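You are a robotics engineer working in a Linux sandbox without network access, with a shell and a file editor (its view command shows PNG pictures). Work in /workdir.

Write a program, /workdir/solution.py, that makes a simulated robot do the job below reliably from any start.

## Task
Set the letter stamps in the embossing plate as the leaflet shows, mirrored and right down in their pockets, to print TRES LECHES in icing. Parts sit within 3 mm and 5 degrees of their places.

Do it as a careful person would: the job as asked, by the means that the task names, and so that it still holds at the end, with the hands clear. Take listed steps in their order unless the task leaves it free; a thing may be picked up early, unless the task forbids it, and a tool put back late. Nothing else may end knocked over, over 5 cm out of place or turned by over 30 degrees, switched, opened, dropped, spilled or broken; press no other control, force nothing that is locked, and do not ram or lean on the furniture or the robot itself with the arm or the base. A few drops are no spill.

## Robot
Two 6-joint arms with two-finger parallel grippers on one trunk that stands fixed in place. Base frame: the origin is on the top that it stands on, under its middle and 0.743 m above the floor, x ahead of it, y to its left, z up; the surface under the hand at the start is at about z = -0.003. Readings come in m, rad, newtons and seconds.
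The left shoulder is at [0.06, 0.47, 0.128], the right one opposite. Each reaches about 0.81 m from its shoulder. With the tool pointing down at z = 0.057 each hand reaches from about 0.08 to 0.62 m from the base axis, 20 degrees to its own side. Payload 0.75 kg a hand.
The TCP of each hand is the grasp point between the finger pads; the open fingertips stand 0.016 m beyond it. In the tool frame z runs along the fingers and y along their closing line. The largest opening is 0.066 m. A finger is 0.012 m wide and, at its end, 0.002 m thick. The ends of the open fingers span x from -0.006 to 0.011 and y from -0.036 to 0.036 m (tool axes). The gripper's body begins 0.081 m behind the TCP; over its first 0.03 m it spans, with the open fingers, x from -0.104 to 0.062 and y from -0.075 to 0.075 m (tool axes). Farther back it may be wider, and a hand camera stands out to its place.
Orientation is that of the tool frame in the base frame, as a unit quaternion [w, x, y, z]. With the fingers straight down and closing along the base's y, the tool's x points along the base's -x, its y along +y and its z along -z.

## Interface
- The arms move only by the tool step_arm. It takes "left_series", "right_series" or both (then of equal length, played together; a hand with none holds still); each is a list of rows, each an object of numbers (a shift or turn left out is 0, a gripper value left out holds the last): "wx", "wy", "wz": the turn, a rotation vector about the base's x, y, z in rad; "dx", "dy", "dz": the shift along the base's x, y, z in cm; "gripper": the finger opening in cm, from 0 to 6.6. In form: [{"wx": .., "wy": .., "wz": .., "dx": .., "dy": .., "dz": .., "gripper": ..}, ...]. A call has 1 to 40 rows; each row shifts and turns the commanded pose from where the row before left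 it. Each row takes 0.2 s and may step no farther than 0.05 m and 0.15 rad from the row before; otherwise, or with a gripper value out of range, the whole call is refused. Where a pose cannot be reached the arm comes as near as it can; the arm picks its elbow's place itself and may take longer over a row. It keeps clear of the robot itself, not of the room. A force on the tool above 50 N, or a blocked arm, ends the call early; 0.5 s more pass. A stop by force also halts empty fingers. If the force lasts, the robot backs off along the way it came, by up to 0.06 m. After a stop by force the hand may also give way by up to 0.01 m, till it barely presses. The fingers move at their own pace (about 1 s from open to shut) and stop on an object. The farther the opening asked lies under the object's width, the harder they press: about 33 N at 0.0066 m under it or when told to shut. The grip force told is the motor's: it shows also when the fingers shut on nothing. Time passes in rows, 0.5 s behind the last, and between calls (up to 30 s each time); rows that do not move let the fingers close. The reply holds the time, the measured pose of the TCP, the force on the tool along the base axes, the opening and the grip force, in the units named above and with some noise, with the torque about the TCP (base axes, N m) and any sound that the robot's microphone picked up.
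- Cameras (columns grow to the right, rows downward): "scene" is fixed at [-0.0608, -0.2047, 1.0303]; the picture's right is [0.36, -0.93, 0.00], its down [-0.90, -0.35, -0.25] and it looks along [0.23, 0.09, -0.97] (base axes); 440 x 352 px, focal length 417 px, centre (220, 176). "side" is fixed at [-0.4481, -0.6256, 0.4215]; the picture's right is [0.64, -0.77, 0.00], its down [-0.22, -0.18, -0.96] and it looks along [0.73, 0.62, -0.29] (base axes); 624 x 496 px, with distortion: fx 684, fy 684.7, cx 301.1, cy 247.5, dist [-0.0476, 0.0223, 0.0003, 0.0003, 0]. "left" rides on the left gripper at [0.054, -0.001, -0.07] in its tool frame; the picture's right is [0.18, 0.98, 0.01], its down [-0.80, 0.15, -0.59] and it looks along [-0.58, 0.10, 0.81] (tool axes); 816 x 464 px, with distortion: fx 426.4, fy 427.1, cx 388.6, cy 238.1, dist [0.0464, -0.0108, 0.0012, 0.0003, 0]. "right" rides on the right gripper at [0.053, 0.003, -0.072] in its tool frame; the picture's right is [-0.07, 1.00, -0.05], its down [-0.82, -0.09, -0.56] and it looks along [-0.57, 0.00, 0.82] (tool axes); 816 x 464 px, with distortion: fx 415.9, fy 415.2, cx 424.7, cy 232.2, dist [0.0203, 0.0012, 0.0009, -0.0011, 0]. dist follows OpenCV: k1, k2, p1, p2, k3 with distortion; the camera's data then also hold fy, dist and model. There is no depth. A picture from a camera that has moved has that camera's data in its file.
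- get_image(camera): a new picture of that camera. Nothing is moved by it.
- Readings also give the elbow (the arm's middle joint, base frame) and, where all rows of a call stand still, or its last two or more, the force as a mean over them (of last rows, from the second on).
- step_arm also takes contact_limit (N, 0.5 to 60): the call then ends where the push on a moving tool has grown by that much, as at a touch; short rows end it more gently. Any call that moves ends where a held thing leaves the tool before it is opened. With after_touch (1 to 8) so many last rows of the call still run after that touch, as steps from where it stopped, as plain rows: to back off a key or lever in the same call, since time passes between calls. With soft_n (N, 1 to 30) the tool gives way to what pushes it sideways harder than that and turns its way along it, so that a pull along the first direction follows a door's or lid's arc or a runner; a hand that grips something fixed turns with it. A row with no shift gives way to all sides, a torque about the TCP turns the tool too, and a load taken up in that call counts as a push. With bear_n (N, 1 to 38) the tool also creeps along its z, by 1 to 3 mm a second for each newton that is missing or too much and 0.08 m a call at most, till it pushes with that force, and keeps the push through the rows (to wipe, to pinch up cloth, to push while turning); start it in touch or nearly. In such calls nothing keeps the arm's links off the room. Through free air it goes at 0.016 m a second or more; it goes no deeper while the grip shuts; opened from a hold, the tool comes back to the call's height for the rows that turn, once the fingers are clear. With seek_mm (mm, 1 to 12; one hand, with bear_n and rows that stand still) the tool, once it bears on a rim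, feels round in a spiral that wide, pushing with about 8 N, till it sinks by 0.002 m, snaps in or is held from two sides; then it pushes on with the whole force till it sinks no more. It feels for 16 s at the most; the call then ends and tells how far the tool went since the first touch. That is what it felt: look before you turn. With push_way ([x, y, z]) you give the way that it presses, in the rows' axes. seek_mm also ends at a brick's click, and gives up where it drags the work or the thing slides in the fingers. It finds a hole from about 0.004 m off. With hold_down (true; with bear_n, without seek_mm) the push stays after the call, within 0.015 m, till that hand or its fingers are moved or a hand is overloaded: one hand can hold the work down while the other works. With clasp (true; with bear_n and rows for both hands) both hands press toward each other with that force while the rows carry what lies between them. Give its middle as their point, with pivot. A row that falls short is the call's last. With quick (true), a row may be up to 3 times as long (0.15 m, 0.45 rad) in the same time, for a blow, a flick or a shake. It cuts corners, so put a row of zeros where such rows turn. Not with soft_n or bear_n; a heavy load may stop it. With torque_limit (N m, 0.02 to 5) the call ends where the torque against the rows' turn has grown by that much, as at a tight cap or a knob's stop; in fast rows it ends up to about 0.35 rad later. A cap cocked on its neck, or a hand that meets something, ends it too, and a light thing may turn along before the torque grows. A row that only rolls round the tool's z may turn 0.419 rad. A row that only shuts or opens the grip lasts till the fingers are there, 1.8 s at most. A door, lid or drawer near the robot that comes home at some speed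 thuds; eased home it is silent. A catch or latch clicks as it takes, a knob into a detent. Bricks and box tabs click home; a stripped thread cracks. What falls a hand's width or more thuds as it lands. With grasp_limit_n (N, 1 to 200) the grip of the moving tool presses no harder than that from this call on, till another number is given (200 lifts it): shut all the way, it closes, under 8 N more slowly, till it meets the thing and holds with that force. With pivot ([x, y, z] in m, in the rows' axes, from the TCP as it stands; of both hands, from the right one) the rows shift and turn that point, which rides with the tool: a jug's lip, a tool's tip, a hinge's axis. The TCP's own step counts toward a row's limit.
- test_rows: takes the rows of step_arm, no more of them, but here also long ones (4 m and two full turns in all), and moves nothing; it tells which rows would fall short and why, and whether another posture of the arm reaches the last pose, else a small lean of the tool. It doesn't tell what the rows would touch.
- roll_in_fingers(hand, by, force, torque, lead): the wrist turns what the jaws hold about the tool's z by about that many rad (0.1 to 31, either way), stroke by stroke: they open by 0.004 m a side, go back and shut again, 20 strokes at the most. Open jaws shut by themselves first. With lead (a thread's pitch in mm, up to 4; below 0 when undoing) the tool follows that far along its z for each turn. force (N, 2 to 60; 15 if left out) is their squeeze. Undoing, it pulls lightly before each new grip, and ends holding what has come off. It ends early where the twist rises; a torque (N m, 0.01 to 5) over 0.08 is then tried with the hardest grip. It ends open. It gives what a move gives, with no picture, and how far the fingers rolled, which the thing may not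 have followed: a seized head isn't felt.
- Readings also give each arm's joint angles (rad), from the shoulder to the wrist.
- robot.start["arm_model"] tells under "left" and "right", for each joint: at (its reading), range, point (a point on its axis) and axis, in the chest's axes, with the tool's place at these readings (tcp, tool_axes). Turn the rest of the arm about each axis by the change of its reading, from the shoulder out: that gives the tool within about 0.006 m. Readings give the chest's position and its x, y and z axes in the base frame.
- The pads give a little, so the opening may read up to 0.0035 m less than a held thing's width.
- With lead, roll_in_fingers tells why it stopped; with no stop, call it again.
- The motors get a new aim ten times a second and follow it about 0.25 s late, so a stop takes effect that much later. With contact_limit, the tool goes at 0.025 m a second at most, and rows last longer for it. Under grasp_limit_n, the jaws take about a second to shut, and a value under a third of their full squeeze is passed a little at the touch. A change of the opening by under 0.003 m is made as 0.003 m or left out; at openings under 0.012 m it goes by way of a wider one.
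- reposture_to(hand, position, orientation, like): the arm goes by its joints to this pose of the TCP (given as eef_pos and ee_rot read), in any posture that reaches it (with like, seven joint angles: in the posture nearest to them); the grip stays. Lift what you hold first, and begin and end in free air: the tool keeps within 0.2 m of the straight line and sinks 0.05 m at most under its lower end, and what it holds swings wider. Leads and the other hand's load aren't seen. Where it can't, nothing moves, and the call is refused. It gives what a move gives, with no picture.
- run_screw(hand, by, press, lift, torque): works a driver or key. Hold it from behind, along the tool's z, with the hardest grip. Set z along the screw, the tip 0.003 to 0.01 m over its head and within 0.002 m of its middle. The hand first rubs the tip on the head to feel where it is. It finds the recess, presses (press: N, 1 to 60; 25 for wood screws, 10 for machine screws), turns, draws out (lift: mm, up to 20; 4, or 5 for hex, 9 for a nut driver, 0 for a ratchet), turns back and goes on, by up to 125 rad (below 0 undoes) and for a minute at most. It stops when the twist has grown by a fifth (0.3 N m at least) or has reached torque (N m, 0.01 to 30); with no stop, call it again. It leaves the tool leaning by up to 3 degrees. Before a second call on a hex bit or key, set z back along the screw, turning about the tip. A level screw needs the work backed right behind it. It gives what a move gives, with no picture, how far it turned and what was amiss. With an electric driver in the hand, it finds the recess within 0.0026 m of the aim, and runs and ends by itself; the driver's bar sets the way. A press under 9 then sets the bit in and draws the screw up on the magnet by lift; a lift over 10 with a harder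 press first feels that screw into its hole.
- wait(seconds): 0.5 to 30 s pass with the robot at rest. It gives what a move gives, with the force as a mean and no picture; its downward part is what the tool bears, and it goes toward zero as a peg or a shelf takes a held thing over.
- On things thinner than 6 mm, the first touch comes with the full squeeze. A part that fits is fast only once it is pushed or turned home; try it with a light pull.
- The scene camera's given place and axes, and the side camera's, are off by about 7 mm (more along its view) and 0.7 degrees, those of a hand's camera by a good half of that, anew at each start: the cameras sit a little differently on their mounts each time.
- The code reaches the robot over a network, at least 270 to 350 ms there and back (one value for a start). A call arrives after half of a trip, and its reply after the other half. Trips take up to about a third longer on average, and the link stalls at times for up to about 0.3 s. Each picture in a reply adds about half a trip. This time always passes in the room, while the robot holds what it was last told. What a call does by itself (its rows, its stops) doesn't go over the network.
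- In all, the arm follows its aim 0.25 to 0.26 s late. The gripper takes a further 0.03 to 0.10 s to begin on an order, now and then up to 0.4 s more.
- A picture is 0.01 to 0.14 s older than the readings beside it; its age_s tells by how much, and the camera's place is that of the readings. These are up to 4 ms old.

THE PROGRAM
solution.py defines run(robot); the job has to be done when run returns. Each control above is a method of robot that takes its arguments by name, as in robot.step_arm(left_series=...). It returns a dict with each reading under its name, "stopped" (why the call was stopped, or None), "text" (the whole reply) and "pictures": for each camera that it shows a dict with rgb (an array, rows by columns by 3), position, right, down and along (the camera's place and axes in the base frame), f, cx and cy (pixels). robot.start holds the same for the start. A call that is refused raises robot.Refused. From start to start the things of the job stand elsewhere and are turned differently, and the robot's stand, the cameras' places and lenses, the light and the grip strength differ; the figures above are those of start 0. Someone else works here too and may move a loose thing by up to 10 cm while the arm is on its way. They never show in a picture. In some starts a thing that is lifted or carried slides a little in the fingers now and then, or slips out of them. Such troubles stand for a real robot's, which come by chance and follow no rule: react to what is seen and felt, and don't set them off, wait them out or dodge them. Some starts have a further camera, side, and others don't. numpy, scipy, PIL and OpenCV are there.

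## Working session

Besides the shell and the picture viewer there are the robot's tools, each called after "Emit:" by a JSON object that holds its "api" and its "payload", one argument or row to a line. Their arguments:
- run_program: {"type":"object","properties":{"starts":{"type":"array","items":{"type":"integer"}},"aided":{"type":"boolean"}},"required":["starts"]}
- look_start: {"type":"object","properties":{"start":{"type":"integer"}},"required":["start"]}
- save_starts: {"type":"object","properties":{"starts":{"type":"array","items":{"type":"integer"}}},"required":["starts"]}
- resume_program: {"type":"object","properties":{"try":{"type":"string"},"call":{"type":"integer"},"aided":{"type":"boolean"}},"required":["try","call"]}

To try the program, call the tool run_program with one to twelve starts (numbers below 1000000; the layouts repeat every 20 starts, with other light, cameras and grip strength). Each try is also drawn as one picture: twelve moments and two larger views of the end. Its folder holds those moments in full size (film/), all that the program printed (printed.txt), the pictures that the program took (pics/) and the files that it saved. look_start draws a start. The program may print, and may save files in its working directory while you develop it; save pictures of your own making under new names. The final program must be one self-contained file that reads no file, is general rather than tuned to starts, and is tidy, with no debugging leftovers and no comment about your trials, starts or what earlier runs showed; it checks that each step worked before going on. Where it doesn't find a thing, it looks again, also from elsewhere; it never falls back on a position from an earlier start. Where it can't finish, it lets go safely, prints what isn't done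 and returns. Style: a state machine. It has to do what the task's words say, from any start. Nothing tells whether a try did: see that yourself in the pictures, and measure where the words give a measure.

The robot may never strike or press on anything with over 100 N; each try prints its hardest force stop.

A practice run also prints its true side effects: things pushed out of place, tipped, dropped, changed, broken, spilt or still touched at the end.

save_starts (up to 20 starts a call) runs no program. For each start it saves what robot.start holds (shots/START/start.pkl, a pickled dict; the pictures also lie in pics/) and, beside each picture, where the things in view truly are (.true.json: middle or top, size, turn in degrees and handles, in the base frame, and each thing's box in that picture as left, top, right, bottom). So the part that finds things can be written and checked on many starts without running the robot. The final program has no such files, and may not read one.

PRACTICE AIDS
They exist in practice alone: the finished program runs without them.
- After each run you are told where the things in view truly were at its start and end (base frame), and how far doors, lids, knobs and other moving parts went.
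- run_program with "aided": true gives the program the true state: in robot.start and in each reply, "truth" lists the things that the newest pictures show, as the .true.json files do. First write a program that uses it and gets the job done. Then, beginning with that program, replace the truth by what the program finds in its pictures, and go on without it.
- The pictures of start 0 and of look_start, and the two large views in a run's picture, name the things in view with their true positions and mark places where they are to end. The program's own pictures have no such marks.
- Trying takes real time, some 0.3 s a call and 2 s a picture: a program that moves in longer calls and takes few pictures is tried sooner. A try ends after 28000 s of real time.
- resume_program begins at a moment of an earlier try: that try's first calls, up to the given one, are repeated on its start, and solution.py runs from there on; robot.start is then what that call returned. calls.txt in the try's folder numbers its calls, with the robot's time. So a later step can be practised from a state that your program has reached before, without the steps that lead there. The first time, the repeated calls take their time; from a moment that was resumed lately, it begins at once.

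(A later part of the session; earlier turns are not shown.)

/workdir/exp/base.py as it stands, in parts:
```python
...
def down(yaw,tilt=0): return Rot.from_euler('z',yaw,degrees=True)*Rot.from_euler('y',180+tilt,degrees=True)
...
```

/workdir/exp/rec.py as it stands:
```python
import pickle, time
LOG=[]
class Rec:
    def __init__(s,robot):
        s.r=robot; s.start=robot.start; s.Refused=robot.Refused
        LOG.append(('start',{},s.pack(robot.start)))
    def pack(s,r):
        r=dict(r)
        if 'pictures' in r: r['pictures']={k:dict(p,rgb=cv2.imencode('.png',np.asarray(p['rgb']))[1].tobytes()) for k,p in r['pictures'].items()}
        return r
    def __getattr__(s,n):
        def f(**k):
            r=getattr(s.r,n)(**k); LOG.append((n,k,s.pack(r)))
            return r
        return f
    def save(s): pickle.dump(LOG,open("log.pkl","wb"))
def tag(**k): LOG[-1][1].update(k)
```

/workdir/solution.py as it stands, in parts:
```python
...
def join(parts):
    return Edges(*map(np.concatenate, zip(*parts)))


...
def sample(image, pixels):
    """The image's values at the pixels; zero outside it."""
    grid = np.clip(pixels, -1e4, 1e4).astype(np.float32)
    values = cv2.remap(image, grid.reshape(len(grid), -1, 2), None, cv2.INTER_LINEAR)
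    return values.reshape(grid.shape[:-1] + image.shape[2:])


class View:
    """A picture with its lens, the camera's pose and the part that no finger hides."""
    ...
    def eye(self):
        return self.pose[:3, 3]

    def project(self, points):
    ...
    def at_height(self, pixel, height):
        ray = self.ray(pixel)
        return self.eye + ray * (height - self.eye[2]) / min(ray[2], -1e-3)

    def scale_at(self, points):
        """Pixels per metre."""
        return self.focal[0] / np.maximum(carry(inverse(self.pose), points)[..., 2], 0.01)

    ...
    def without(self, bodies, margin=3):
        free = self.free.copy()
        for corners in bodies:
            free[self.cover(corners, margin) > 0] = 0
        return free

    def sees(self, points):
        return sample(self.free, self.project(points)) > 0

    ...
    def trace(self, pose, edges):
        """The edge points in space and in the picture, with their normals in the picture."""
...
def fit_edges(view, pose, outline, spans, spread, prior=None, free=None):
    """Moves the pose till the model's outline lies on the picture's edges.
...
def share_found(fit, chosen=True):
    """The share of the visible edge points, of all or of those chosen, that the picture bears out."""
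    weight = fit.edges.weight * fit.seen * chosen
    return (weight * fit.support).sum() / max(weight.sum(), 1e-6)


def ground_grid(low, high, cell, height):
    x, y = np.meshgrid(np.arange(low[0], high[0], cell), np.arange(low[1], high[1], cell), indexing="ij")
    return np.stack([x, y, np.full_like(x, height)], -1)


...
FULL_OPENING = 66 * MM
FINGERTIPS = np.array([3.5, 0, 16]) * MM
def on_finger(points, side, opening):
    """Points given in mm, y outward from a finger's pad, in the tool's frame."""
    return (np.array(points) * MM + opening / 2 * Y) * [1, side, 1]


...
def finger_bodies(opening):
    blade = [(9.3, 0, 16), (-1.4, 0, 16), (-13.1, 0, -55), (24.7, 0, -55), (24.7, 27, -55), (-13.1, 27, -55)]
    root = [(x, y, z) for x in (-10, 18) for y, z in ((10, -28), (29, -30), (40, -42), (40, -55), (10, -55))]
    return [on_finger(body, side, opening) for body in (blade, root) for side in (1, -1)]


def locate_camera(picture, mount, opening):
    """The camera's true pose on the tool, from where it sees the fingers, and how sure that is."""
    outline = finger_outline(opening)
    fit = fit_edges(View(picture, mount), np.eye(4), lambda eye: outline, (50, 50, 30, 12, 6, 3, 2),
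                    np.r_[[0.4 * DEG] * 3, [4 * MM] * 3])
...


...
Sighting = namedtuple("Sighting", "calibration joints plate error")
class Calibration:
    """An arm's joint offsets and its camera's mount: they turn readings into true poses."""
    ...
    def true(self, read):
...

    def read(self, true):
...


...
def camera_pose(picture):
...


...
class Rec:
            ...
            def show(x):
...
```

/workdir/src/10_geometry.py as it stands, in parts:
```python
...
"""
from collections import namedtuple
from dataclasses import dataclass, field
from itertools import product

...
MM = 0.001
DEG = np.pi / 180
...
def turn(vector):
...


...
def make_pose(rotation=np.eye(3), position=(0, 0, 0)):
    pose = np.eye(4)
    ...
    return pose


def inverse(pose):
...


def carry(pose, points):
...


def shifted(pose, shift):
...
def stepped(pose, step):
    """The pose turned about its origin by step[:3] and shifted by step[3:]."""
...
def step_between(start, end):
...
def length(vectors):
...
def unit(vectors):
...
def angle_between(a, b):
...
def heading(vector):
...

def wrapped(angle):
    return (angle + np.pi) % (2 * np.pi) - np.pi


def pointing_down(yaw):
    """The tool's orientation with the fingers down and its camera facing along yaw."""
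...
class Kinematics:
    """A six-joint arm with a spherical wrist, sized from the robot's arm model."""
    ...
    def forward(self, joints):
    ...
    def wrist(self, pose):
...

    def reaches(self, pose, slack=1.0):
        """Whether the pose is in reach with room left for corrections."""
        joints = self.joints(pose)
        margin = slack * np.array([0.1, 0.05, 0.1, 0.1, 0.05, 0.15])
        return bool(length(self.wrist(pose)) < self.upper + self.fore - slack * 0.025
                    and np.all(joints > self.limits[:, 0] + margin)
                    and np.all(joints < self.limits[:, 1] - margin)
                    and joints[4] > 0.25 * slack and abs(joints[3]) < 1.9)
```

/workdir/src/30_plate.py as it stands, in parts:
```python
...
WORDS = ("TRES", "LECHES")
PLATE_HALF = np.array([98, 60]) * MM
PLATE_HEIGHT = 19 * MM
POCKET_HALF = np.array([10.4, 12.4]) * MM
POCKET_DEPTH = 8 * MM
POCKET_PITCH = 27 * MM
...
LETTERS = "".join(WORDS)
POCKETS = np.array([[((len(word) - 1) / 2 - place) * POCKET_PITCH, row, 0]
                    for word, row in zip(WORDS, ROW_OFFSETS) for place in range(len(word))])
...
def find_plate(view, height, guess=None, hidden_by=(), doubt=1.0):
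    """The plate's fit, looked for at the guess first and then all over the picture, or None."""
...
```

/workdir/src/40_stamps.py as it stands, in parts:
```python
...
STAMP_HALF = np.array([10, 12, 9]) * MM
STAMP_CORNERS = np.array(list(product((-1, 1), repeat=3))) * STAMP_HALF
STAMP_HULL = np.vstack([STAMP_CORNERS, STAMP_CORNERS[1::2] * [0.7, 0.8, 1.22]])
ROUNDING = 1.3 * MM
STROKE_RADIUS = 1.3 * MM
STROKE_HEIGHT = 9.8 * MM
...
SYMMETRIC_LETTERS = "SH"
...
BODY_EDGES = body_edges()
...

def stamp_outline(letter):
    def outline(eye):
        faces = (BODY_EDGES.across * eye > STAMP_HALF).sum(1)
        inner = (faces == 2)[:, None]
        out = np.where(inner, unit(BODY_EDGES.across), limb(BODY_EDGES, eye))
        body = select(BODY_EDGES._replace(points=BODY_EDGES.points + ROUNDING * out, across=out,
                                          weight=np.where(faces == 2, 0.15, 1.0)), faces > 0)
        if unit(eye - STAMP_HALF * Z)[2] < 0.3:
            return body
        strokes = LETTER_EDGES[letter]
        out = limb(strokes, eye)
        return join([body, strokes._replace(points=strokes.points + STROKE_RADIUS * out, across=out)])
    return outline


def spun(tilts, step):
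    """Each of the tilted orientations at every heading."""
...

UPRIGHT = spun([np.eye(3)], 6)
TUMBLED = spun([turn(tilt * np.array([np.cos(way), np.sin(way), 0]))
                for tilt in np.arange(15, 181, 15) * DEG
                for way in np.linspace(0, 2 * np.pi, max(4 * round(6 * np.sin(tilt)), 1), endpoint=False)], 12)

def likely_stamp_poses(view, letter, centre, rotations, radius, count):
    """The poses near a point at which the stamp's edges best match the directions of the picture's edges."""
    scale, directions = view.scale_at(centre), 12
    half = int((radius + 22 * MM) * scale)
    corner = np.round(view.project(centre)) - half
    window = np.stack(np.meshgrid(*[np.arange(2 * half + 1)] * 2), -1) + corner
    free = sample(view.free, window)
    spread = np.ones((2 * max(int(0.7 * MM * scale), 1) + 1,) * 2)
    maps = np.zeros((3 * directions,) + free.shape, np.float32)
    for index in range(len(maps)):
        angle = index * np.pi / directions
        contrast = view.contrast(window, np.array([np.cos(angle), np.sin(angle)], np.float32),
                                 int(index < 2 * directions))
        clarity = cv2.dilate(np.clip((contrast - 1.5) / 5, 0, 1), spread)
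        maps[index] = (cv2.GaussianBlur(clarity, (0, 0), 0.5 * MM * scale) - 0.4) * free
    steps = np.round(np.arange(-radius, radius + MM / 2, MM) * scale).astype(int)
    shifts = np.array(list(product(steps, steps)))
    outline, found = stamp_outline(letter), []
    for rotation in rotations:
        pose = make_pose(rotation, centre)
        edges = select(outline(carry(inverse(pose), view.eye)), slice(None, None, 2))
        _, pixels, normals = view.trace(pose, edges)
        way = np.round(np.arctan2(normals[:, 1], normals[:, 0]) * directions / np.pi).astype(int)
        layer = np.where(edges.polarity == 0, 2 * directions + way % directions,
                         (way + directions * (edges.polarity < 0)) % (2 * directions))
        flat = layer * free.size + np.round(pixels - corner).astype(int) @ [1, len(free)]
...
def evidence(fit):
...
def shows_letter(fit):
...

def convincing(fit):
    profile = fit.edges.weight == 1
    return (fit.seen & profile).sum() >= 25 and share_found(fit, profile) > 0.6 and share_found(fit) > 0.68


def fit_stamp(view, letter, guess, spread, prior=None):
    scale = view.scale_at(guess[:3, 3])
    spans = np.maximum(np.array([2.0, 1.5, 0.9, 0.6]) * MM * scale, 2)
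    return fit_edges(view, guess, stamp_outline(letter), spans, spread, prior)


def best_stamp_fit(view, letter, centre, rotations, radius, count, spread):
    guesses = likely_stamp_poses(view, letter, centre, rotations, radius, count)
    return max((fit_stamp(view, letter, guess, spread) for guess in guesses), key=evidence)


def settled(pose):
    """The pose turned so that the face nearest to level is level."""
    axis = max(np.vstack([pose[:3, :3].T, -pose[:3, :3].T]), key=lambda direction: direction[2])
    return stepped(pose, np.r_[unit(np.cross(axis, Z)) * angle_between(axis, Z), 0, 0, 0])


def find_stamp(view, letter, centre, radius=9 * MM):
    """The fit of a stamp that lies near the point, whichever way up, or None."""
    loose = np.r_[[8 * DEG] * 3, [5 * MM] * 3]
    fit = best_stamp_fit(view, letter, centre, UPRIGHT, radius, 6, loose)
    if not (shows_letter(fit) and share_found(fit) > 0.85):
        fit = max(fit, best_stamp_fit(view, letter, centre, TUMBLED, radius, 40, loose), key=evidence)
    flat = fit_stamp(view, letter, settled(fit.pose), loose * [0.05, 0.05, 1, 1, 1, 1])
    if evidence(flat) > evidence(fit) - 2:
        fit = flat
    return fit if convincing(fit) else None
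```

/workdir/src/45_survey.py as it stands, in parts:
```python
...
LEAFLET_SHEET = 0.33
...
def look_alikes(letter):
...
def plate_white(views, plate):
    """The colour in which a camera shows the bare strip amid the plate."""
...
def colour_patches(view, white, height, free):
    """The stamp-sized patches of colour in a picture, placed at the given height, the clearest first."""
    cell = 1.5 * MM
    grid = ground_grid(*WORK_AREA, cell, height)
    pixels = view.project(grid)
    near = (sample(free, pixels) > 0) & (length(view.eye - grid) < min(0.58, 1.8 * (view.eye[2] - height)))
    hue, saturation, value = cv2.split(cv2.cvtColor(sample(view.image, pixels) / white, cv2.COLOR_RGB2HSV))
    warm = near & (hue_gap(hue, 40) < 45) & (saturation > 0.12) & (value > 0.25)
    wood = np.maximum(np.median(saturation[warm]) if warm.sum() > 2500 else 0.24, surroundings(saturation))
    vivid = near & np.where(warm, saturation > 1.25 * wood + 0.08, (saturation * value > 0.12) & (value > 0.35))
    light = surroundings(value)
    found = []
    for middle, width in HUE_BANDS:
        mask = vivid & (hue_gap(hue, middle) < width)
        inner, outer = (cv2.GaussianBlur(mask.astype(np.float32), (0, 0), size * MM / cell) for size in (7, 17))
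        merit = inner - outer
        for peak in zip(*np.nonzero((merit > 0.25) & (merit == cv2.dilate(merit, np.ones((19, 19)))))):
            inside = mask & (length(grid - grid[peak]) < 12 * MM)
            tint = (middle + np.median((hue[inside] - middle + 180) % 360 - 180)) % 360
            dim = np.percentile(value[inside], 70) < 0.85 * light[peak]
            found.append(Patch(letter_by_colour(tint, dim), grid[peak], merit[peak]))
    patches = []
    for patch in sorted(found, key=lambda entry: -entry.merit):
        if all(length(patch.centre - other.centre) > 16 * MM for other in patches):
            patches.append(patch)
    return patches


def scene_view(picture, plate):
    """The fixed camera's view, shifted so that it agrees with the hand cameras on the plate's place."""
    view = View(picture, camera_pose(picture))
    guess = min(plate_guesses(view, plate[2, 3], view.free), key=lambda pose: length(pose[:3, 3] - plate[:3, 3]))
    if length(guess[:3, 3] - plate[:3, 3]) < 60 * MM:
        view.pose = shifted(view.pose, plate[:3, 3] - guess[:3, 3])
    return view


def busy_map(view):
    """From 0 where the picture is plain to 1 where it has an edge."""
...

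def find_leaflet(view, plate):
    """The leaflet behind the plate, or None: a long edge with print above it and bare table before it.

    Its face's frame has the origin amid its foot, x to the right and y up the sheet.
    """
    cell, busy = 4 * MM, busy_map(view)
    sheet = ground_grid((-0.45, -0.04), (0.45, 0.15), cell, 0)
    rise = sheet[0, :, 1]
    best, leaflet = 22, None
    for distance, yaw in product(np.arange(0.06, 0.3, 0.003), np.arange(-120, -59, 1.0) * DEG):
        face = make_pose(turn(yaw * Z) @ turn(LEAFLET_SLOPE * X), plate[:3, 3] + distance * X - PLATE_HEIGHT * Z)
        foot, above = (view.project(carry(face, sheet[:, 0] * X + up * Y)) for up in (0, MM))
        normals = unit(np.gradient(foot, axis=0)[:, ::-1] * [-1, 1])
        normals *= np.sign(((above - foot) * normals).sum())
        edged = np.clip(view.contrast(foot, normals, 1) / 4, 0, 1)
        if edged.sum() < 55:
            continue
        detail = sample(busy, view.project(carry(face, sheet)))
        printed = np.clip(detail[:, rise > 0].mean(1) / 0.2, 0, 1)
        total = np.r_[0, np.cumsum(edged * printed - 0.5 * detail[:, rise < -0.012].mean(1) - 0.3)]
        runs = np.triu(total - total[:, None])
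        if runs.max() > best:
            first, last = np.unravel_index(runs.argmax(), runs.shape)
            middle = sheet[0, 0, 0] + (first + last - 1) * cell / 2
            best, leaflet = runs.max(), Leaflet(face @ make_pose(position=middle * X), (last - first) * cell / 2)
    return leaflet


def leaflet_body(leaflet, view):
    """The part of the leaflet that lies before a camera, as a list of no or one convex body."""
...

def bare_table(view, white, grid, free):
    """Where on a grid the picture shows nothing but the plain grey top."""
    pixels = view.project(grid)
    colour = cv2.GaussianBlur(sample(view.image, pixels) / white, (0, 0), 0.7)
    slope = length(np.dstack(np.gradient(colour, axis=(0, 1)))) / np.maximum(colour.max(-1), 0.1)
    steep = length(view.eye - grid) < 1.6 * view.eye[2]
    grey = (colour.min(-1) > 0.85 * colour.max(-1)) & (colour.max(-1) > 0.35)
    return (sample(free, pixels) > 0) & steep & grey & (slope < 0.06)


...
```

View /workdir/v/m.png

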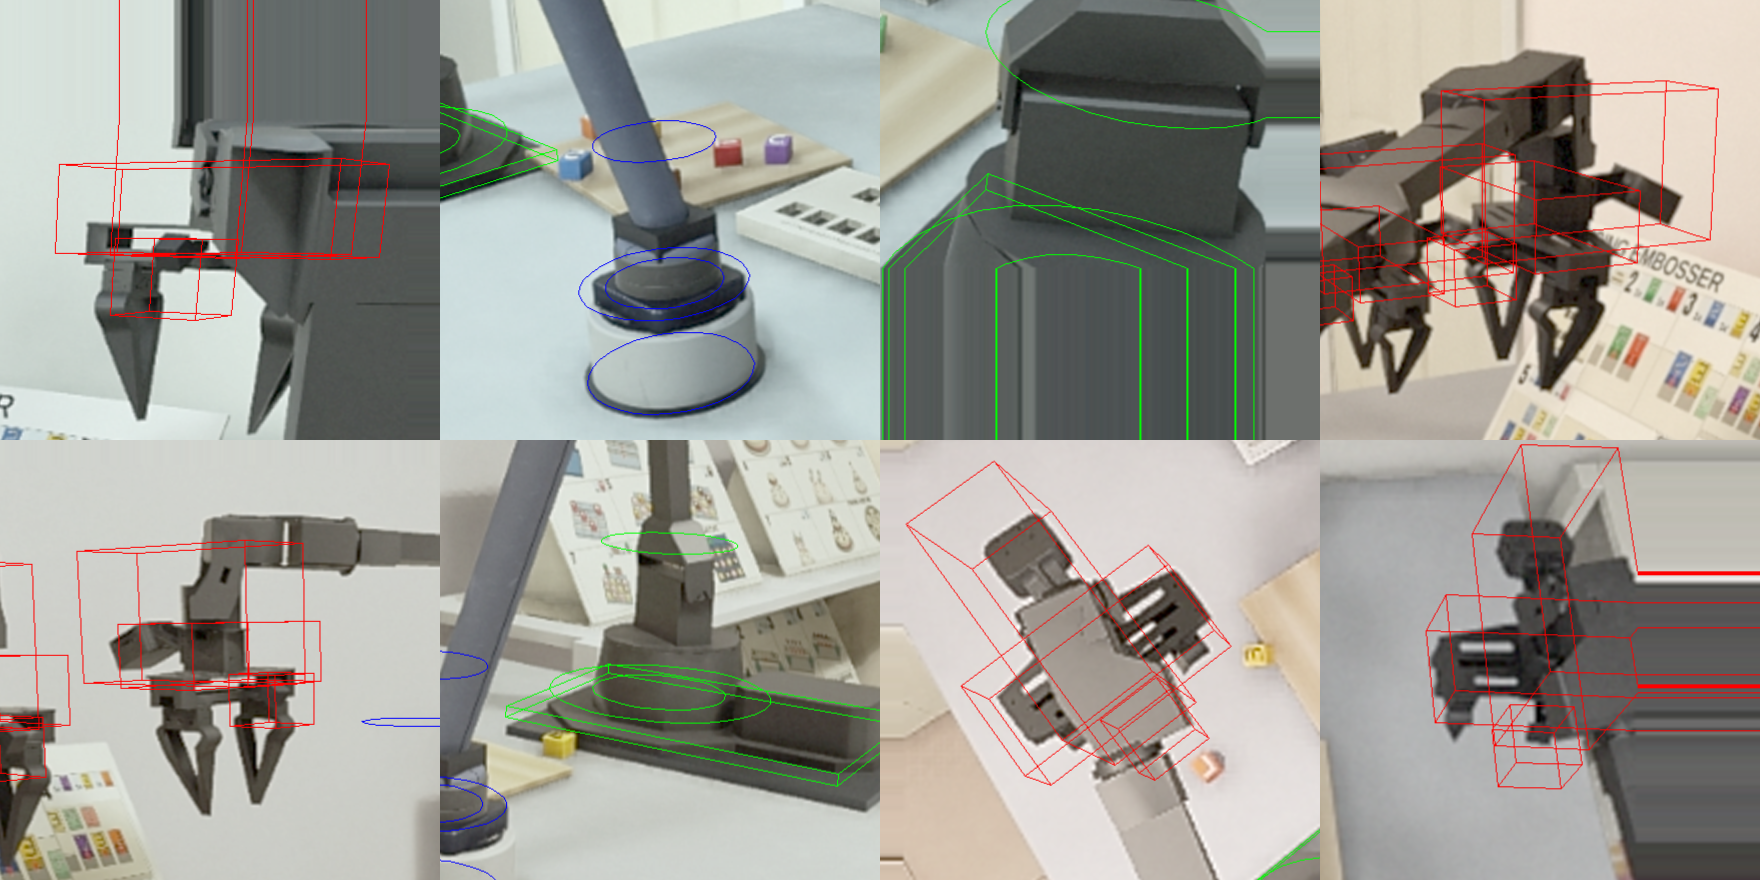

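```bash
cd /workdir && python3 - <<'E'
import re
s=open('src/10_geometry.py').read()
s=s.replace('from collections import namedtuple\nfrom dataclasses import dataclass, field\n','from collections import Counter, namedtuple\nfrom dataclasses import dataclass\n')
s=s.replace('''def wrapped(angle):
    return (angle + np.pi) % (2 * np.pi) - np.pi
''','''def apart(a, b):
    """The distance between two points as seen from above."""
    return length((a - b)[..., :2])


def upmost(pose):
    """Of a pose's axes and their opposites, the one that points most nearly up."""
    return max(np.vstack([pose[:3, :3].T, -pose[:3, :3].T]), key=lambda direction: direction[2])


def levelled(pose, axis):
    """The pose turned about its origin so that this axis points straight up."""
    return stepped(pose, np.r_[unit(np.cross(axis, Z)) * angle_between(axis, Z), 0, 0, 0])
''')
s=s.replace('''    def reaches(self''','''    def path(self, start, end, shares):
        """Poses on the way from one set of joint angles to another, at an evenly changing height."""
        poses = np.array([self.forward(start + share * (end - start)) for share in shares])
        poses[:, 2, 3] = np.interp(shares, (0, 1), (self.forward(start)[2, 3], self.forward(end)[2, 3]))
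        return poses

    def reaches(self''')
open('src/10_geometry.py','w').write(s)

s=open('src/30_plate.py').read()
s=s.replace('POCKET_DEPTH = 8','POCKET_DEPTH = 7')
open('src/30_plate.py','w').write(s)

s=open('src/40_stamps.py').read()
s=s.replace('STROKE_RADIUS = 1.3','STROKE_RADIUS = 1.22')
s=s.replace('''def stamp_outline(letter):
    def outline(eye):
''','''def stamp_outline(letter, sunk):
    """The outline of a stamp; of one that may be sunk in a pocket, only that of its upper half."""
    def outline(eye):
''').replace('''weight=np.where(faces == 2, 0.15, 1.0)), faces > 0)''','''weight=np.where(faces == 2, 0.15, 1.0)),
                      (faces > 0) & ~(sunk & (BODY_EDGES.points[:, 2] < 0)))''')
s=s.replace('def likely_stamp_poses(view, letter,','def likely_stamp_poses(view, outline,').replace('outline, found = stamp_outline(letter), []','found = []')
s=s[:s.index('def convincing')]+'''def convincing(fit):
    profile = fit.edges.weight == 1
    return (fit.seen & profile).sum() >= 20 and share_found(fit, profile) > 0.55 and share_found(fit) > 0.68


def fit_stamp(view, outline, guess, spread):
    spans = np.maximum(np.array([2.2, 1.6, 1.1, 0.75]) * MM * view.scale_at(guess[:3, 3]), 2)
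    return fit_edges(view, guess, outline, spans, spread)


def best_stamp_fit(view, outline, centre, rotations, count):
    guesses = likely_stamp_poses(view, outline, centre, rotations, 9 * MM, count)
    return max((fit_stamp(view, outline, guess, LOOSELY) for guess in guesses), key=evidence)


def find_stamp(view, letters, centre, sunk=False):
    """The letter and the fit of the stamp that lies near a point, whichever way up, or None."""
    fits = [(letter, best_stamp_fit(view, stamp_outline(letter, sunk), centre, UPRIGHT, 6)) for letter in letters]
    letter, fit = max(fits, key=lambda entry: evidence(entry[1]))
    if not (shows_letter(fit) and share_found(fit) > 0.85):
        fits += [(letter, best_stamp_fit(view, stamp_outline(letter, False), centre, TUMBLED, 40))
                 for letter in letters]
        letter, fit = max(fits, key=lambda entry: evidence(entry[1]) + 5 * shows_letter(entry[1]))
    if angle_between(upmost(fit.pose), Z) < 12 * DEG:
        fit = fit_stamp(view, stamp_outline(letter, sunk and fit.pose[2, 2] > 0.9),
                        levelled(fit.pose, upmost(fit.pose)), LOOSELY * [0.08, 0.08, 1, 1, 1, 1])
    return (letter, fit) if convincing(fit) else None


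def find_held_stamp(view, letter, guess, closing):
    """The fit of a stamp that may have slid or swung between the pads, or None."""
    outline = stamp_outline(letter, False)
    rotations = [turn(swing * closing) @ guess[:3, :3] for swing in np.arange(-30, 31, 5) * DEG]
    fit = max(fit_stamp(view, outline, guess, LOOSELY / 3),
              best_stamp_fit(view, outline, guess[:3, 3], rotations, 5), key=evidence)
    fit = fit_stamp(view, outline, fit.pose, LOOSELY / 3)
    return fit if shows_letter(fit) and convincing(fit) else None


'''
s=s.replace('''UPRIGHT = spun(''','''LOOSELY = np.r_[[8 * DEG] * 3, [5 * MM] * 3]
UPRIGHT = spun(''')
open('src/40_stamps.py','w').write(s)

s=open('src/45_survey.py').read()
a=s.index('def scene_view');b=s.index('def find_leaflet')
s=s[:a]+s[b:]
s=s.replace('def find_leaflet(view, plate):','def find_leaflet(view, table):').replace('"""The leaflet behind the plate, or None','"""The leaflet, or None')
s=s.replace('cell, busy = 4 * MM, busy_map(view)','cell = 4 * MM\n    busy = np.clip(length(np.dstack(view.slopes)) / 5 - 1, 0, 1)')
s=s.replace('np.arange(0.06, 0.3, 0.003)','np.arange(0.26, 0.66, 0.003)').replace('plate[:3, 3] + distance * X - PLATE_HEIGHT * Z','(distance, 0, table)')
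a=s.index('def bare_table')
s=s[:a]+'''def bareness(view, white, grid, free):
    """For each point of a grid: 1 if the picture shows the plain grey top, -1 if something else, 0 if unseen."""
    pixels = view.project(grid)
    colour = cv2.GaussianBlur(sample(view.image, pixels) / white, (0, 0), 0.7)
    slope = length(np.dstack(np.gradient(colour, axis=(0, 1)))) / np.maximum(colour.max(-1), 0.1)
    seen = (sample(free, pixels) > 0) & (length(view.eye - grid) < 1.6 * view.eye[2])
    grey = (colour.min(-1) > 0.85 * colour.max(-1)) & (colour.max(-1) > 0.35)
    return seen * np.where(grey & (slope < 0.06), 1, -1)


def roomy_spots(bare, grid):
    """Points of the grid with bare table all round them."""
    room = cv2.distanceTransform(bare.astype(np.uint8), cv2.DIST_L2, 5) * length(grid[1, 0] - grid[0, 0])
    return grid[::4, ::4][room[::4, ::4] > 24 * MM]


'''
open('src/45_survey.py','w').write(s)
E
cat > src/50_arm.py <<'E'
# ----------------------------------------------------------------- the arms

ROW_SHIFT, ROW_TURN, ROWS_PER_CALL = 40 * MM, 0.14, 40

Shot = namedtuple("Shot", "picture joints opening")


class Setback(Exception):
    """A step did not work out."""


def row_between(start, end):
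    step = step_between(start, end) * [1, 1, 1, 100, 100, 100]
    return dict(zip(("wx", "wy", "wz", "dx", "dy", "dz"), step.tolist()))


class Arm:
    """One arm with its gripper and camera. The poses that it takes and gives are true ones."""

    def __init__(self, robot, name):
        self.robot, self.name, self.readings = robot, name, robot.start
        self.side = 1 if name == "left" else -1
        self.kinematics = Kinematics(robot.start["arm_model"][name], np.array(robot.start["chest position"]))
        self.rest_pose = make_pose(pointing_down(0), (0.28, 0.42 * self.side, 0.3))
        self.command = self.joints
        self.lead = np.zeros(6)  # how far the command has to run ahead of the soft joints
        self.told_mount = inverse(self.read_pose) @ camera_pose(self.picture())
        self.calibration = Calibration(self.kinematics, self.told_mount)
        self.white = None

    def reading(self, key):
        return self.readings[f"{self.name}_{key}"]

    @property
    def read_pose(self):
        return make_pose(Rotation.from_quat(np.roll(self.reading("ee_rot"), -1)).as_matrix(), self.reading("eef_pos"))

    @property
    def joints(self):
        return self.kinematics.joints(self.read_pose)

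    @property
    def pose(self):
        return self.calibration.true(self.read_pose)

    @property
    def opening(self):
        return self.reading("width")

    def outward(self, point):
        return (point - self.kinematics.shoulder) * [1, 1, 0]

    def within(self, pose, radius):
        """The pose, drawn in toward the shoulder if it lies farther out than the radius."""
        outward = self.outward(pose[:3, 3])
        return shifted(pose, -unit(outward) * max(length(outward) - radius, 0))

    def picture(self):
        return self.robot.get_image(camera=self.name)["pictures"][self.name]

    def shot(self):
        picture = self.picture()
        return Shot(picture, self.kinematics.joints(camera_pose(picture) @ inverse(self.told_mount)), self.opening)

    def view(self, shot):
        tool = self.kinematics.forward(shot.joints + self.calibration.offsets)
        view = View(shot.picture, tool @ self.calibration.mount)
        view.free = view.without(carry(tool, body) for body in finger_bodies(shot.opening))
        return view

    def look(self):
        return self.view(self.shot())

    def find_mount(self, shots):
        found = [locate_camera(shot.picture, self.told_mount, shot.opening) for shot in shots]
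        enough = min(0.75, np.median([share for _, share in found]))
        steps = [step_between(self.told_mount, mount) for mount, share in found if share >= enough]
        self.calibration.mount = stepped(self.told_mount, np.median(steps, 0))

    def rows_to(self, pose, pace):
        """Rows that take the command to a pose by the joints, slowing down at the end."""
        start, self.command = self.command, self.kinematics.joints(pose) - self.calibration.offsets + self.lead
        count = 1
        while True:
            poses = self.kinematics.path(start, self.command, np.r_[:count, count - 0.45, count - 0.15, count] / count)
            steps = np.array([step_between(a, b) for a, b in zip(poses, poses[1:])])
            if length(steps[:, :3]).max() <= ROW_TURN and length(steps[:, 3:]).max() <= pace:
                return [row_between(a, b) for a, b in zip(poses, poses[1:])]
            count += 1

    def play(self, rows):
        for first in range(0, len(rows), ROWS_PER_CALL):
            self.readings = self.robot.step_arm(**{f"{self.name}_series": rows[first:first + ROWS_PER_CALL]})
            if self.readings["stopped"]:
                self.command = self.joints
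                raise Setback(self.readings["stopped"])

    def move(self, poses, pace=ROW_SHIFT):
        self.play([row for pose in poses for row in self.rows_to(pose, pace)] + [{}])

    def ease(self, pose, way, distances):
        """Goes in stages to these distances from a pose; each stage shows how far the joints trail."""
        for distance in distances:
            stage = shifted(pose, distance * way)
            self.move([stage], max(length(stage[:3, 3] - self.pose[:3, 3]) / 3, 3 * MM))
            self.lead = np.clip(self.command - self.joints, -0.08, 0.08)

    def grip(self, opening):
        self.play([{"gripper": round(100 * opening, 2)}, {}])


E
cat > src/55_planning.py <<'E'
# ----------------------------------------------------------------- planning

TRAVEL_HEIGHT = 70 * MM  # of the fingertips over the table
HOVER = 35 * MM
BOARD_THICKNESS = 8 * MM
GRIP_RISE = 1 * MM  # of the fingertips over a stamp's middle, so that they stay above the plate
PITCHES = np.arange(-40, 41, 10) * DEG
PLAYS = ((14 * MM, 0), (10 * MM, 0.7), (7 * MM, 2))  # the opening beyond a stamp's width, and its cost
REGRASP_COST = 6
DEAD_END_COST = 25

Block = namedtuple("Block", "pose half rounding", defaults=(0,))
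Grasp = namedtuple("Grasp", "cost arm hold opening")  # hold is the stamp's pose in the tool's frame
Plan = namedtuple("Plan", "cost grasp target final")  # target is where the stamp goes next
NO_PLAN = Plan(np.inf, None, None, False)


def post(centre, radius, height):
    return Block(make_pose(position=centre * [1, 1, 0]), height * Z, radius)


def box_points(low, high):
    axes = [np.linspace(a, b, int(np.ceil((b - a) / 19)) + 1) for a, b in zip(low, high)]
    return np.array(list(product(*axes))) * MM


HAND_POINTS = np.vstack([box_points((-35, -76, -100), (38, 76, -81)), box_points((-112, -28, -145), (-36, 28, -92)),
                         box_points((35, -15, -81), (68, 15, -62)), box_points((-30, -38, -225), (27, 38, -206))])


def finger_points(opening):
    return np.vstack([on_finger([(x, y, 16 - up) for up in (0, 6, 12, 20, 32, 46, 60)
                                 for x in (-1.4 - 0.165 * up, 4, 9.3 + 0.217 * up)
                                 for y in (0, max(2 + 0.3 * up, 1.1 * up - 22))], side, opening)
                      for side in (1, -1)])


class Obstacles:
    """The blocks that the hands keep clear of, and the table under them."""

    def __init__(self, blocks, table):
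        self.poses, self.halves, self.roundings = map(np.array, zip(*blocks))
        self.table = table

    def gaps(self, points):
        outside = np.abs((points - self.poses[:, None, :3, 3]) @ self.poses[:, :3, :3]) - self.halves[:, None]
        beside = length(np.maximum(outside[..., :2], 0)) + np.minimum(outside[..., :2].max(-1), 0)
        return np.maximum(beside - self.roundings[:, None], outside[..., 2]).min(0)

    def hand_gap(self, tool):
        points = carry(tool, HAND_POINTS)
        return min(self.gaps(points).min(), points[:, 2].min() - self.table - BOARD_THICKNESS)

    def finger_gap(self, tool, opening, floor=-1.0):
        points = carry(tool, finger_points(opening))
        return min(self.gaps(points).min(), points[:, 2].min() - floor)

    def gap(self, tool, opening):
        return min(self.hand_gap(tool), self.finger_gap(tool, opening))

    def raised(self, tool):
        return shifted(tool, max(self.table + TRAVEL_HEIGHT - carry(tool, FINGERTIPS)[2], 0) * Z)


def route(arm, goal, obstacles):
    """The stops of a way to the goal: direct if that is clear, or else higher up or nearer to the shoulder."""
    kinematics, ends = arm.kinematics, (arm.pose, goal)
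    wanted = min(25 * MM, *(obstacles.gap(pose, arm.opening) - 2 * MM for pose in ends))
    widest, best = -np.inf, [goal]
    for pull, lift in ((0, 0), (0, 0.04), (0.06, 0.02), (0.04, 0.1), (0.12, 0.04), (0.2, 0.06), (0.2, 0.16)):
        detour = [shifted(arm.within(pose, max(length(arm.outward(pose[:3, 3])) - pull, 0.26)), lift * Z)
                  for pose in ends if lift]
        if not all(kinematics.reaches(pose, 0.3) for pose in detour):
            continue
        joints = [kinematics.joints(pose) for pose in (arm.pose, *detour, goal)]
        gap = min(obstacles.gap(pose, arm.opening) for start, end in zip(joints, joints[1:])
                  for pose in kinematics.path(start, end, np.linspace(0, 1, 25)))
        if gap > widest:
            widest, best = gap, detour + [goal]
        if gap > wanted:
            break
    return best


def shortfall(value, wanted, scale):
    return max((wanted - value) / scale, 0) ** 2


def posture_cost(arm, tool, obstacles):
    """How awkward it is for an arm to work at a pose; infinite if it can't."""
    kinematics = arm.kinematics
    if length(kinematics.wrist(tool)) > kinematics.upper + kinematics.fore or not kinematics.reaches(tool):
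        return np.inf
    approach = obstacles.raised(shifted(tool, -HOVER * tool[:3, 2]))
    if not (kinematics.reaches(approach, 0.4) and kinematics.reaches(obstacles.raised(tool), 0.4)):
        return np.inf
    gap = min(obstacles.hand_gap(tool), obstacles.hand_gap(approach))
    if gap < 6 * MM:
        return np.inf
    return ((angle_between(tool[:3, 2], -Z) / (25 * DEG)) ** 2 + shortfall(gap, 22 * MM, 6 * MM)
            + shortfall(0.53, length(kinematics.wrist(tool)), 0.03))


def finger_cost(tool, opening, stamp, obstacles):
    gap = obstacles.finger_gap(tool, opening, carry(stamp, STAMP_CORNERS)[:, 2].min())
    return shortfall(gap, 4 * MM, 1.2 * MM) if gap > -7 * MM else np.inf


def gripped_width(hold):
    return 2 * np.abs(hold[1, :3]) @ STAMP_HALF


def holds(stamp):
    """The ways to hold a stamp from above by two opposite plain sides."""
    up = upmost(stamp)
    for closing, sign, pitch in product(stamp[:3, :2].T, (1, -1), PITCHES):
        if abs(closing @ up) < 0.5:
            along = turn(pitch * closing) @ -up
            rotation = np.array([np.cross(sign * closing, along), sign * closing, along]).T
            yield inverse(make_pose(rotation, stamp[:3, 3] + GRIP_RISE * up - rotation @ FINGERTIPS)) @ stamp


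def grasp_of(arm, stamp, hold, obstacles):
    tool, width = stamp @ inverse(hold), gripped_width(hold)
    posture = posture_cost(arm, tool, obstacles)
    if posture == np.inf:
        return Grasp(posture, arm, hold, width)
    fingers, play = min((cost + finger_cost(tool, width + play, stamp, obstacles), play) for play, cost in PLAYS)
    return Grasp(posture + fingers, arm, hold, width + play)


def finishes(arms, seats, obstacles):
    """The ways to hold a stamp in its seat, by its head and foot so that no finger comes between two stamps."""
    options = [Plan(1.5 * posture_cost(arm, seat @ inverse(hold), obstacles), Grasp(0, arm, hold, 0), seat, True)
               for arm, seat in product(arms, seats) for hold in holds(seat) if abs(hold[1, 1]) > 0.5]
    return sorted((plan for plan in options if plan.cost < np.inf), key=lambda plan: plan.cost)


def direct_plan(stamp, endings, obstacles, limit):
    """The best way, cheaper than the limit, to take a stamp that lies letter up straight to its seat."""
    best = NO_PLAN
    for ending in endings:
        if ending.cost >= min(limit, best.cost):
            break
        grasp = grasp_of(ending.grasp.arm, stamp, ending.grasp.hold, obstacles)
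        if ending.cost + grasp.cost < min(limit, best.cost):
            best = ending._replace(cost=ending.cost + grasp.cost, grasp=grasp)
    return best


def landings(hold):
    """How a held stamp can be put down, letter up or else a quarter turn nearer to that.

    Each is a cost, the stamp's pose at rest over the origin, and its pose as it is let
    go: where the hand can't lean far enough, the stamp tips the last bit by itself.
    """
    ups = [Z] if hold[2, 2] < -0.45 else [X, -X, Y, -Y]
    up = min(ups, key=lambda axis: (hold[:3, :3] @ axis)[2])
    rest = shifted(levelled(np.eye(4), up), np.abs(up) @ STAMP_HALF * Z)
    along = (rest @ inverse(hold))[:3, 2]
    for tip in np.array([0, 10, 20, 28]) * DEG:
        if tip == 0 or tip < angle_between(along, -Z) - 15 * DEG:
            tipped = make_pose(turn(tip * unit(np.cross(along, -Z))) @ rest[:3, :3])
            yield (tip / (18 * DEG)) ** 2, rest, shifted(tipped, -carry(tipped, STAMP_CORNERS)[:, 2].min() * Z)


def put_down_plan(grasps, origin, spots, endings, obstacles, limit):
    """The best way, cheaper than the limit, to put a stamp down so that it can be taken anew."""
    options = sorted(((REGRASP_COST + grasp.cost + cost, grasp, rest, release) for grasp in grasps
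                      for cost, rest, release in landings(grasp.hold)), key=lambda option: option[0])
    seat, least = endings[0].target[:3, 3], endings[0].cost
    best = NO_PLAN._replace(cost=limit)
    for spot, yaw in product(spots, np.arange(0, 360, 30) * DEG):
        place, way = make_pose(turn(yaw * Z), spot), 4 * (apart(spot, origin) + apart(spot, seat))
        onward = None
        for cost, grasp, rest, release in options:
            if cost + way + least > best.cost - 0.3:
                break
            cost += way + grasp_of(grasp.arm, place @ release, grasp.hold, obstacles).cost
            if cost + least >= best.cost:
                continue
            if rest[2, 2] > 0.9 and onward is None:
                onward = direct_plan(place @ rest, endings, obstacles, best.cost - options[0][0] - way).cost
            cost += min(onward if rest[2, 2] > 0.9 else np.inf, DEAD_END_COST + least)
            if cost < best.cost:
                best = Plan(cost, grasp, place @ release, False)
    return best if best.grasp else NO_PLAN


def plan_move(arms, stamp, spots, endings, obstacles):
    """The next move of a stamp: to its seat, or to a spot where it gets a better side up, grip or hand."""
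    letter_up = upmost(stamp) @ stamp[:3, 2]
    direct = direct_plan(stamp, endings, obstacles, np.inf) if letter_up > 0.5 else NO_PLAN
    grasps = [grasp_of(arm, stamp, hold, obstacles) for arm in arms for hold in holds(stamp)
              if hold[2, 2] < (0.8 if letter_up < -0.5 else -0.45)]
    usable = [grasp for grasp in grasps if grasp.cost < np.inf]
    indirect = put_down_plan(usable, stamp[:3, 3], spots, endings, obstacles, direct.cost)
    return min(direct, indirect, key=lambda plan: plan.cost)


E
cat > src/60_bench.py <<'E'
# ------------------------------------------------ what is known of the bench

@dataclass(eq=False)
class Stamp:
    """A loose stamp: the votes for its letter, its pose, and whether more than its place is known."""
    votes: Counter
    pose: np.ndarray
    fitted: bool = False
    read: bool = False

    @property
    def centre(self):
        return self.pose[:3, 3]

    def promise(self, letter):
        doubtful = 0 if self.read else sum(self.votes[other] for other in look_alikes(letter))
        return self.votes[letter] + 0.1 * doubtful


class Bench:
    """The plate, the stamps and the leaflet as last seen."""

    def __init__(self, arms):
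        self.table = 0.0
        self.plate = self.leaflet = None
        self.stamps, self.spots, self.filled = [], np.zeros((0, 3)), set()
        self.robot_blocks = [post(np.zeros(3), 55 * MM, 65 * MM), post(np.zeros(3), 33 * MM, 0.12),
                             post(-15 * MM * X, 30 * MM, 0.6)]
        for arm in arms:
            shoulder = arm.kinematics.shoulder
            foot = make_pose(position=shoulder * [1, 1, 0] - 50 * MM * X)
            self.robot_blocks += [Block(foot, np.array([152, 102, 8]) * MM), post(shoulder, 0.1, 20 * MM),
                                  post(shoulder, 62 * MM, 75 * MM), post(shoulder, 40 * MM, 0.22)]

    def seat(self, pocket):
        return self.plate @ make_pose(position=POCKETS[pocket] + (STAMP_HALF[2] - POCKET_DEPTH) * Z)

    def seats(self, pocket):
        """The poses in which a stamp sits right in this pocket."""
        spins = (0, np.pi) if LETTERS[pocket] in SYMMETRIC_LETTERS else (0,)
        return [self.seat(pocket) @ make_pose(turn(spin * Z)) for spin in spins]

    def set_bodies(self, but=None):
        return [carry(self.seat(pocket), STAMP_HULL) for pocket in self.filled if pocket != but]

    def over_plate(self, point):
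        return bool(np.all(np.abs(carry(inverse(self.plate), point)[:2]) < PLATE_HALF))

    def obstacles(self, but=None):
        blocks = self.robot_blocks + [Block(self.seat(pocket), STAMP_HALF + 2 * MM * Z) for pocket in self.filled]
        blocks += [Block(stamp.pose, STAMP_HALF + MM * Z) if stamp.fitted
                   else post(stamp.centre, 13 * MM, self.table + 28 * MM)
                   for stamp in self.stamps if stamp is not but and sum(stamp.votes.values()) > 0.5]
        if self.plate is not None:
            blocks.append(Block(shifted(self.plate, -PLATE_HEIGHT * Z), np.r_[PLATE_HALF, PLATE_HEIGHT]))
        if self.leaflet is not None:
            half = np.array([self.leaflet.half_width + 5 * MM, LEAFLET_SHEET / 2, 0.09])
            blocks.append(Block(self.leaflet.face @ make_pose(position=half * [0, 1, -1]), half))
        return Obstacles(blocks, self.table)

    def free_spots(self, origin, but=None):
        """Spots on which a stamp can be put down, well spread, the nearest first."""
        roomy = self.spots[self.obstacles(but).gaps(self.spots + 5 * MM * Z) > 27 * MM]
        chosen = np.zeros((0, 3))
        for spot in roomy[np.argsort(np.abs(roomy[:, 1]))]:
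            if np.all(apart(chosen, spot) > 18 * MM + 0.15 * abs(spot[1])):
                chosen = np.vstack([chosen, spot])
        return chosen[np.argsort(apart(chosen, origin) + apart(chosen, self.plate[:3, 3]))]

    def track_plate(self, view, hidden_by=()):
        """Measures the plate anew; tells whether the picture shows it."""
        fit = find_plate(view, self.plate[2, 3], self.plate, self.set_bodies() + list(hidden_by))
        if fit is not None:
            self.plate = fit.pose
        return fit is not None

    def patches(self, view, white):
        hidden = self.set_bodies() + (leaflet_body(self.leaflet, view) if self.leaflet else [])
        found = colour_patches(view, white, self.table + 15 * MM, view.without(hidden))
        robot = Obstacles(self.robot_blocks, self.table)
        return [patch for patch in found if robot.gaps(patch.centre[None] * [1, 1, 0])[0] > 0]

    def take_stock(self, views):
        """Lists the loose stamps and the bare spots anew, from views given with their cameras' white."""
        patches = [patch for view, white in views for patch in self.patches(view, white)]
        self.stamps = []
        while patches:
            group = max(([other for other in patches if apart(other.centre, patch.centre) < 20 * MM
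                          and other.letter in look_alikes(patch.letter)] for patch in patches),
                        key=lambda near: sum(other.merit for other in near))
            votes = sum((Counter({patch.letter: patch.merit}) for patch in group), Counter())
            self.stamps.append(Stamp(votes, make_pose(position=np.median([patch.centre for patch in group], 0))))
            patches = [patch for patch in patches if not any(patch is other for other in group)]
        grid = ground_grid((0.02, -0.45), (0.5, 0.45), 2.5 * MM, self.table)
        self.spots = roomy_spots(sum(bareness(view, white, grid, view.free) for view, white in views) > 0, grid)

    def study(self, view, white, point):
        """Renews the stamps round a point from a close view, and gives those that it could fit."""
        def in_sight(centre):
            return apart(centre, point) < 75 * MM and view.sees(centre + 0.6 * STAMP_CORNERS).all()

        self.stamps = [stamp for stamp in self.stamps if not in_sight(stamp.centre)]
        found = []
        for patch in self.patches(view, white):
            stamp = self.identify(view, patch) if in_sight(patch.centre) else None
            if stamp and all(apart(stamp.centre, other.centre) > 14 * MM for other in found):
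                found.append(stamp)
            elif patch.merit > 0.45 and all(apart(patch.centre, other.centre) > 25 * MM
                                            for other in self.stamps + found):
                self.stamps.append(Stamp(Counter({patch.letter: patch.merit}), make_pose(position=patch.centre)))
        self.stamps = found + [stamp for stamp in self.stamps
                               if all(apart(stamp.centre, other.centre) > 14 * MM for other in found)]
        return found

    def identify(self, view, patch):
        on_plate = view.at_height(view.project(patch.centre), self.plate[2, 3] + 8 * MM)
        sunk = self.over_plate(on_plate)
        result = find_stamp(view, look_alikes(patch.letter), on_plate if sunk else patch.centre, sunk)
        if result is None:
            return None
        letter, fit = result
        if shows_letter(fit):
            return Stamp(Counter({letter: 3}), fit.pose, True, True)
        return Stamp(Counter({patch.letter: 3}), fit.pose, True) if patch.merit > 0.4 else None


E
cat > src/70_job.py <<'E'
# -------------------------------------------------------- the state machine

MOVES_PER_LETTER = 14
MAX_SURVEYS = 10
SURVEY_LINES = (0.27, 0.35, 0.2)
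SURVEY_STOPS = ((0.41, 90), (0.28, 90), (0.15, 90), (0.47, -90), (0.35, -90), (0.23, -90), (0.11, -90))
PLATE_STOPS = (((0, 0.12, 0.19), -90), ((-0.05, 0.06, 0.14), 0), ((-0.02, 0, 0.12), 70), ((0, 0.07, 0.08), -90))
RELEASE_PLAY = 12 * MM


class Job:
    """Each state is a method that does one step, checks it and returns the next state."""

    def __init__(self, robot):
        self.robot = robot
        self.arms = [Arm(robot, name) for name in ("left", "right")]
        self.bench = Bench(self.arms)
        self.arm = self.arms[0]
        self.pocket = self.stamp = self.plan = self.hold = None
        self.moves, self.surveys, self.setbacks = Counter(), 0, 0
        self.trouble = "no reason is known"

    def run(self):
        state = self.prepare
        while state:
            try:
                state = state()
            except (Setback, self.robot.Refused) as setback:
                self.trouble, self.setbacks = str(setback), self.setbacks + 1
                state = self.recover if self.setbacks < 60 else self.give_up

    @property
    def letter(self):
        return LETTERS[self.pocket]

    # -- motions that several states share

    def take_arm(self, arm):
        """Only one arm is over the work at a time."""
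        if arm is not self.arm:
            self.travel(self.arm.rest_pose)
            self.arm = arm

    def rise(self):
        top = self.bench.obstacles().raised(self.arm.pose)
        height = top[2, 3] - self.arm.pose[2, 3]
        if height > 10 * MM:
            self.arm.ease(top, -Z, [height / 2, 0])

    def travel(self, goal):
        self.rise()
        obstacles = self.bench.obstacles()
        goal = obstacles.raised(goal)
        self.arm.move(route(self.arm, goal, obstacles))
        if length(self.arm.pose[:3, 3] - goal[:3, 3]) > 45 * MM:
            raise Setback(f"the {self.arm.name} arm did not get where it was sent")

    def vantage(self, point, back, height, yaws):
        """An arm and a clear pose from which it sees the point; yaws count from the arm's line to it."""
        obstacles = self.bench.obstacles()
        arms = sorted(self.arms, key=lambda arm: length(arm.outward(point)) - 0.06 * (arm is self.arm))
        for arm, yaw in product(arms, yaws):
            facing = pointing_down(heading(arms[0].outward(point)) + yaw * DEG)
            pose = make_pose(facing, point + back * facing[:, 0] + height * Z)
            if arm.kinematics.reaches(pose, 0.5) and obstacles.gap(pose, FULL_OPENING) > 15 * MM:
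                return arm, pose
        return None

    def look_from(self, arm, pose):
        self.take_arm(arm)
        self.travel(pose)
        arm.grip(FULL_OPENING)
        return arm.look()

    def overview(self, point):
        yaws = (0, 45, -45, 90, -90, 135, -135)
        for back, height in ((0.03, 0.09), (0.08, 0.09), (0.13, 0.12)):
            vantage = self.vantage(point, back, height, yaws)
            if vantage:
                return self.look_from(*vantage)
        raise Setback("a place is out of the hand cameras' sight")

    def sweep(self, arm):
        """Pictures of an arm's half of the table, each time along another line."""
        self.take_arm(arm)
        line, shots = SURVEY_LINES[self.surveys % len(SURVEY_LINES)], []
        for aside, yaw in SURVEY_STOPS:
            pose = make_pose(pointing_down(arm.side * yaw * DEG), (max(line, 0.6 * aside), arm.side * aside, 0.33))
            self.travel(arm.within(pose, 0.42))
            arm.grip(FULL_OPENING)
            shots.append(arm.shot())
        return shots

    def sight_plate(self, shot):
        view = self.arm.view(shot)
        fit = find_plate(view, self.bench.table + PLATE_HEIGHT, self.bench.plate, doubt=3)
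        if fit is None:
            return []
        self.bench.plate = fit.pose
        return [Sighting(self.arm.calibration, shot.joints, inverse(view.pose) @ fit.pose, fit.error)]

    def holding(self):
        return self.hold is not None and self.arm.opening > 12 * MM

    def miss(self, target):
        """How far the held stamp is from a pose."""
        return (self.arm.pose @ self.hold)[:3, 3] - target[:3, 3]

    def let_go(self, opening):
        """Takes the load off the hand first, so that it doesn't jump as the fingers open."""
        self.arm.move([shifted(self.arm.pose, 2 * MM * Z)], 3 * MM)
        self.arm.grip(opening)
        self.hold = None

    def is_seated(self, view, pocket):
        """Whether the picture shows the pocket's letter, the right way round and right down in it."""
        seat = self.bench.seat(pocket)
        spread = np.array([2 * DEG, 2 * DEG, 3 * DEG, 0.3 * MM, 0.3 * MM, 3 * MM])
        fit = fit_stamp(view, stamp_outline(LETTERS[pocket], True), seat, spread)
        step = step_between(seat, fit.pose)
        return shows_letter(fit) and length(step[:3]) < 4 * DEG and length(step[3:]) < 2 * MM

    # -- states

    def prepare(self):
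        """Takes both arms out of the fixed camera's way and finds the leaflet, to keep clear of it."""
        for arm in self.arms:
            radius = max(length(arm.outward(arm.pose[:3, 3])) - 0.1, 0.22)
            arm.move([shifted(arm.within(arm.pose, radius), 30 * MM * Z), arm.rest_pose])
        picture = self.robot.get_image(camera="scene")["pictures"]["scene"]
        self.bench.leaflet = find_leaflet(View(picture, camera_pose(picture)), self.bench.table)
        return self.calibrate

    def calibrate(self):
        """Each hand looks over its half of the table, and at the plate from several sides."""
        bench, sweeps, sightings = self.bench, [], []
        for arm in self.arms:
            shots = self.sweep(arm)
            sweeps.append(shots)
            arm.find_mount(shots)
            own = [sighting for shot in shots[:2:-1] for sighting in self.sight_plate(shot)]
            for offset, yaw in PLATE_STOPS if own else ():
                position = bench.plate[:3, 3] + np.array(offset) * [1, arm.side, 1]
                pose = arm.within(make_pose(pointing_down(arm.side * yaw * DEG), position), 0.52)
                if arm.kinematics.reaches(pose, 0.4) and bench.obstacles().gap(pose, FULL_OPENING) > 35 * MM:
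                    self.travel(pose)
                    arm.grip(FULL_OPENING)
                    own += self.sight_plate(arm.shot())
            sightings.append(own)
        self.surveys += 1
        enough = min(map(len, sightings)) >= 4
        plate = calibrate([arm.calibration for arm in self.arms], sum(sightings, []), bench.plate) if enough else None
        if plate is None:
            bench.plate, self.trouble = None, "the plate was not found"
            return self.calibrate if self.surveys < len(SURVEY_LINES) else self.give_up
        bench.plate, bench.table = plate, plate[2, 3] - PLATE_HEIGHT
        for arm, shots in zip(self.arms, sweeps):
            arm.white = plate_white(map(arm.view, shots), plate)
        bench.take_stock([(arm.view(shot), arm.white) for arm, shots in zip(self.arms, sweeps) for shot in shots])
        return self.choose

    def survey(self):
        """Looks over the whole table again."""
        if self.surveys >= MAX_SURVEYS:
            return self.give_up
        arms = sorted(self.arms, key=lambda arm: arm is not self.arm)
        views = [(arm.view(shot), arm.white) for arm in arms for shot in self.sweep(arm)]
        self.surveys += 1
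        for view, _ in sorted(views, key=lambda entry: -entry[0].sees(carry(self.bench.plate, POCKETS)).sum()):
            if self.bench.track_plate(view):
                break
        self.bench.take_stock(views)
        return self.choose

    def choose(self):
        """Picks the next pocket in the leaflet's order, and the handiest stamp that may belong in it."""
        empty = [pocket for pocket in range(len(LETTERS)) if pocket not in self.bench.filled]
        if not empty:
            return self.proofread
        self.pocket = empty[0]
        self.moves[self.pocket] += 1
        if self.moves[self.pocket] > MOVES_PER_LETTER:
            return self.give_up
        likely = [stamp for stamp in self.bench.stamps if stamp.promise(self.letter) > 0.15]
        if not likely:
            self.trouble = f"no loose stamp {self.letter} was found"
            return self.survey
        nearer = min(self.arms, key=lambda arm: length(arm.outward(self.bench.seat(self.pocket)[:3, 3])))
        self.stamp = max(likely, key=lambda stamp: min(stamp.promise(self.letter), 1.5) + (stamp is self.stamp)
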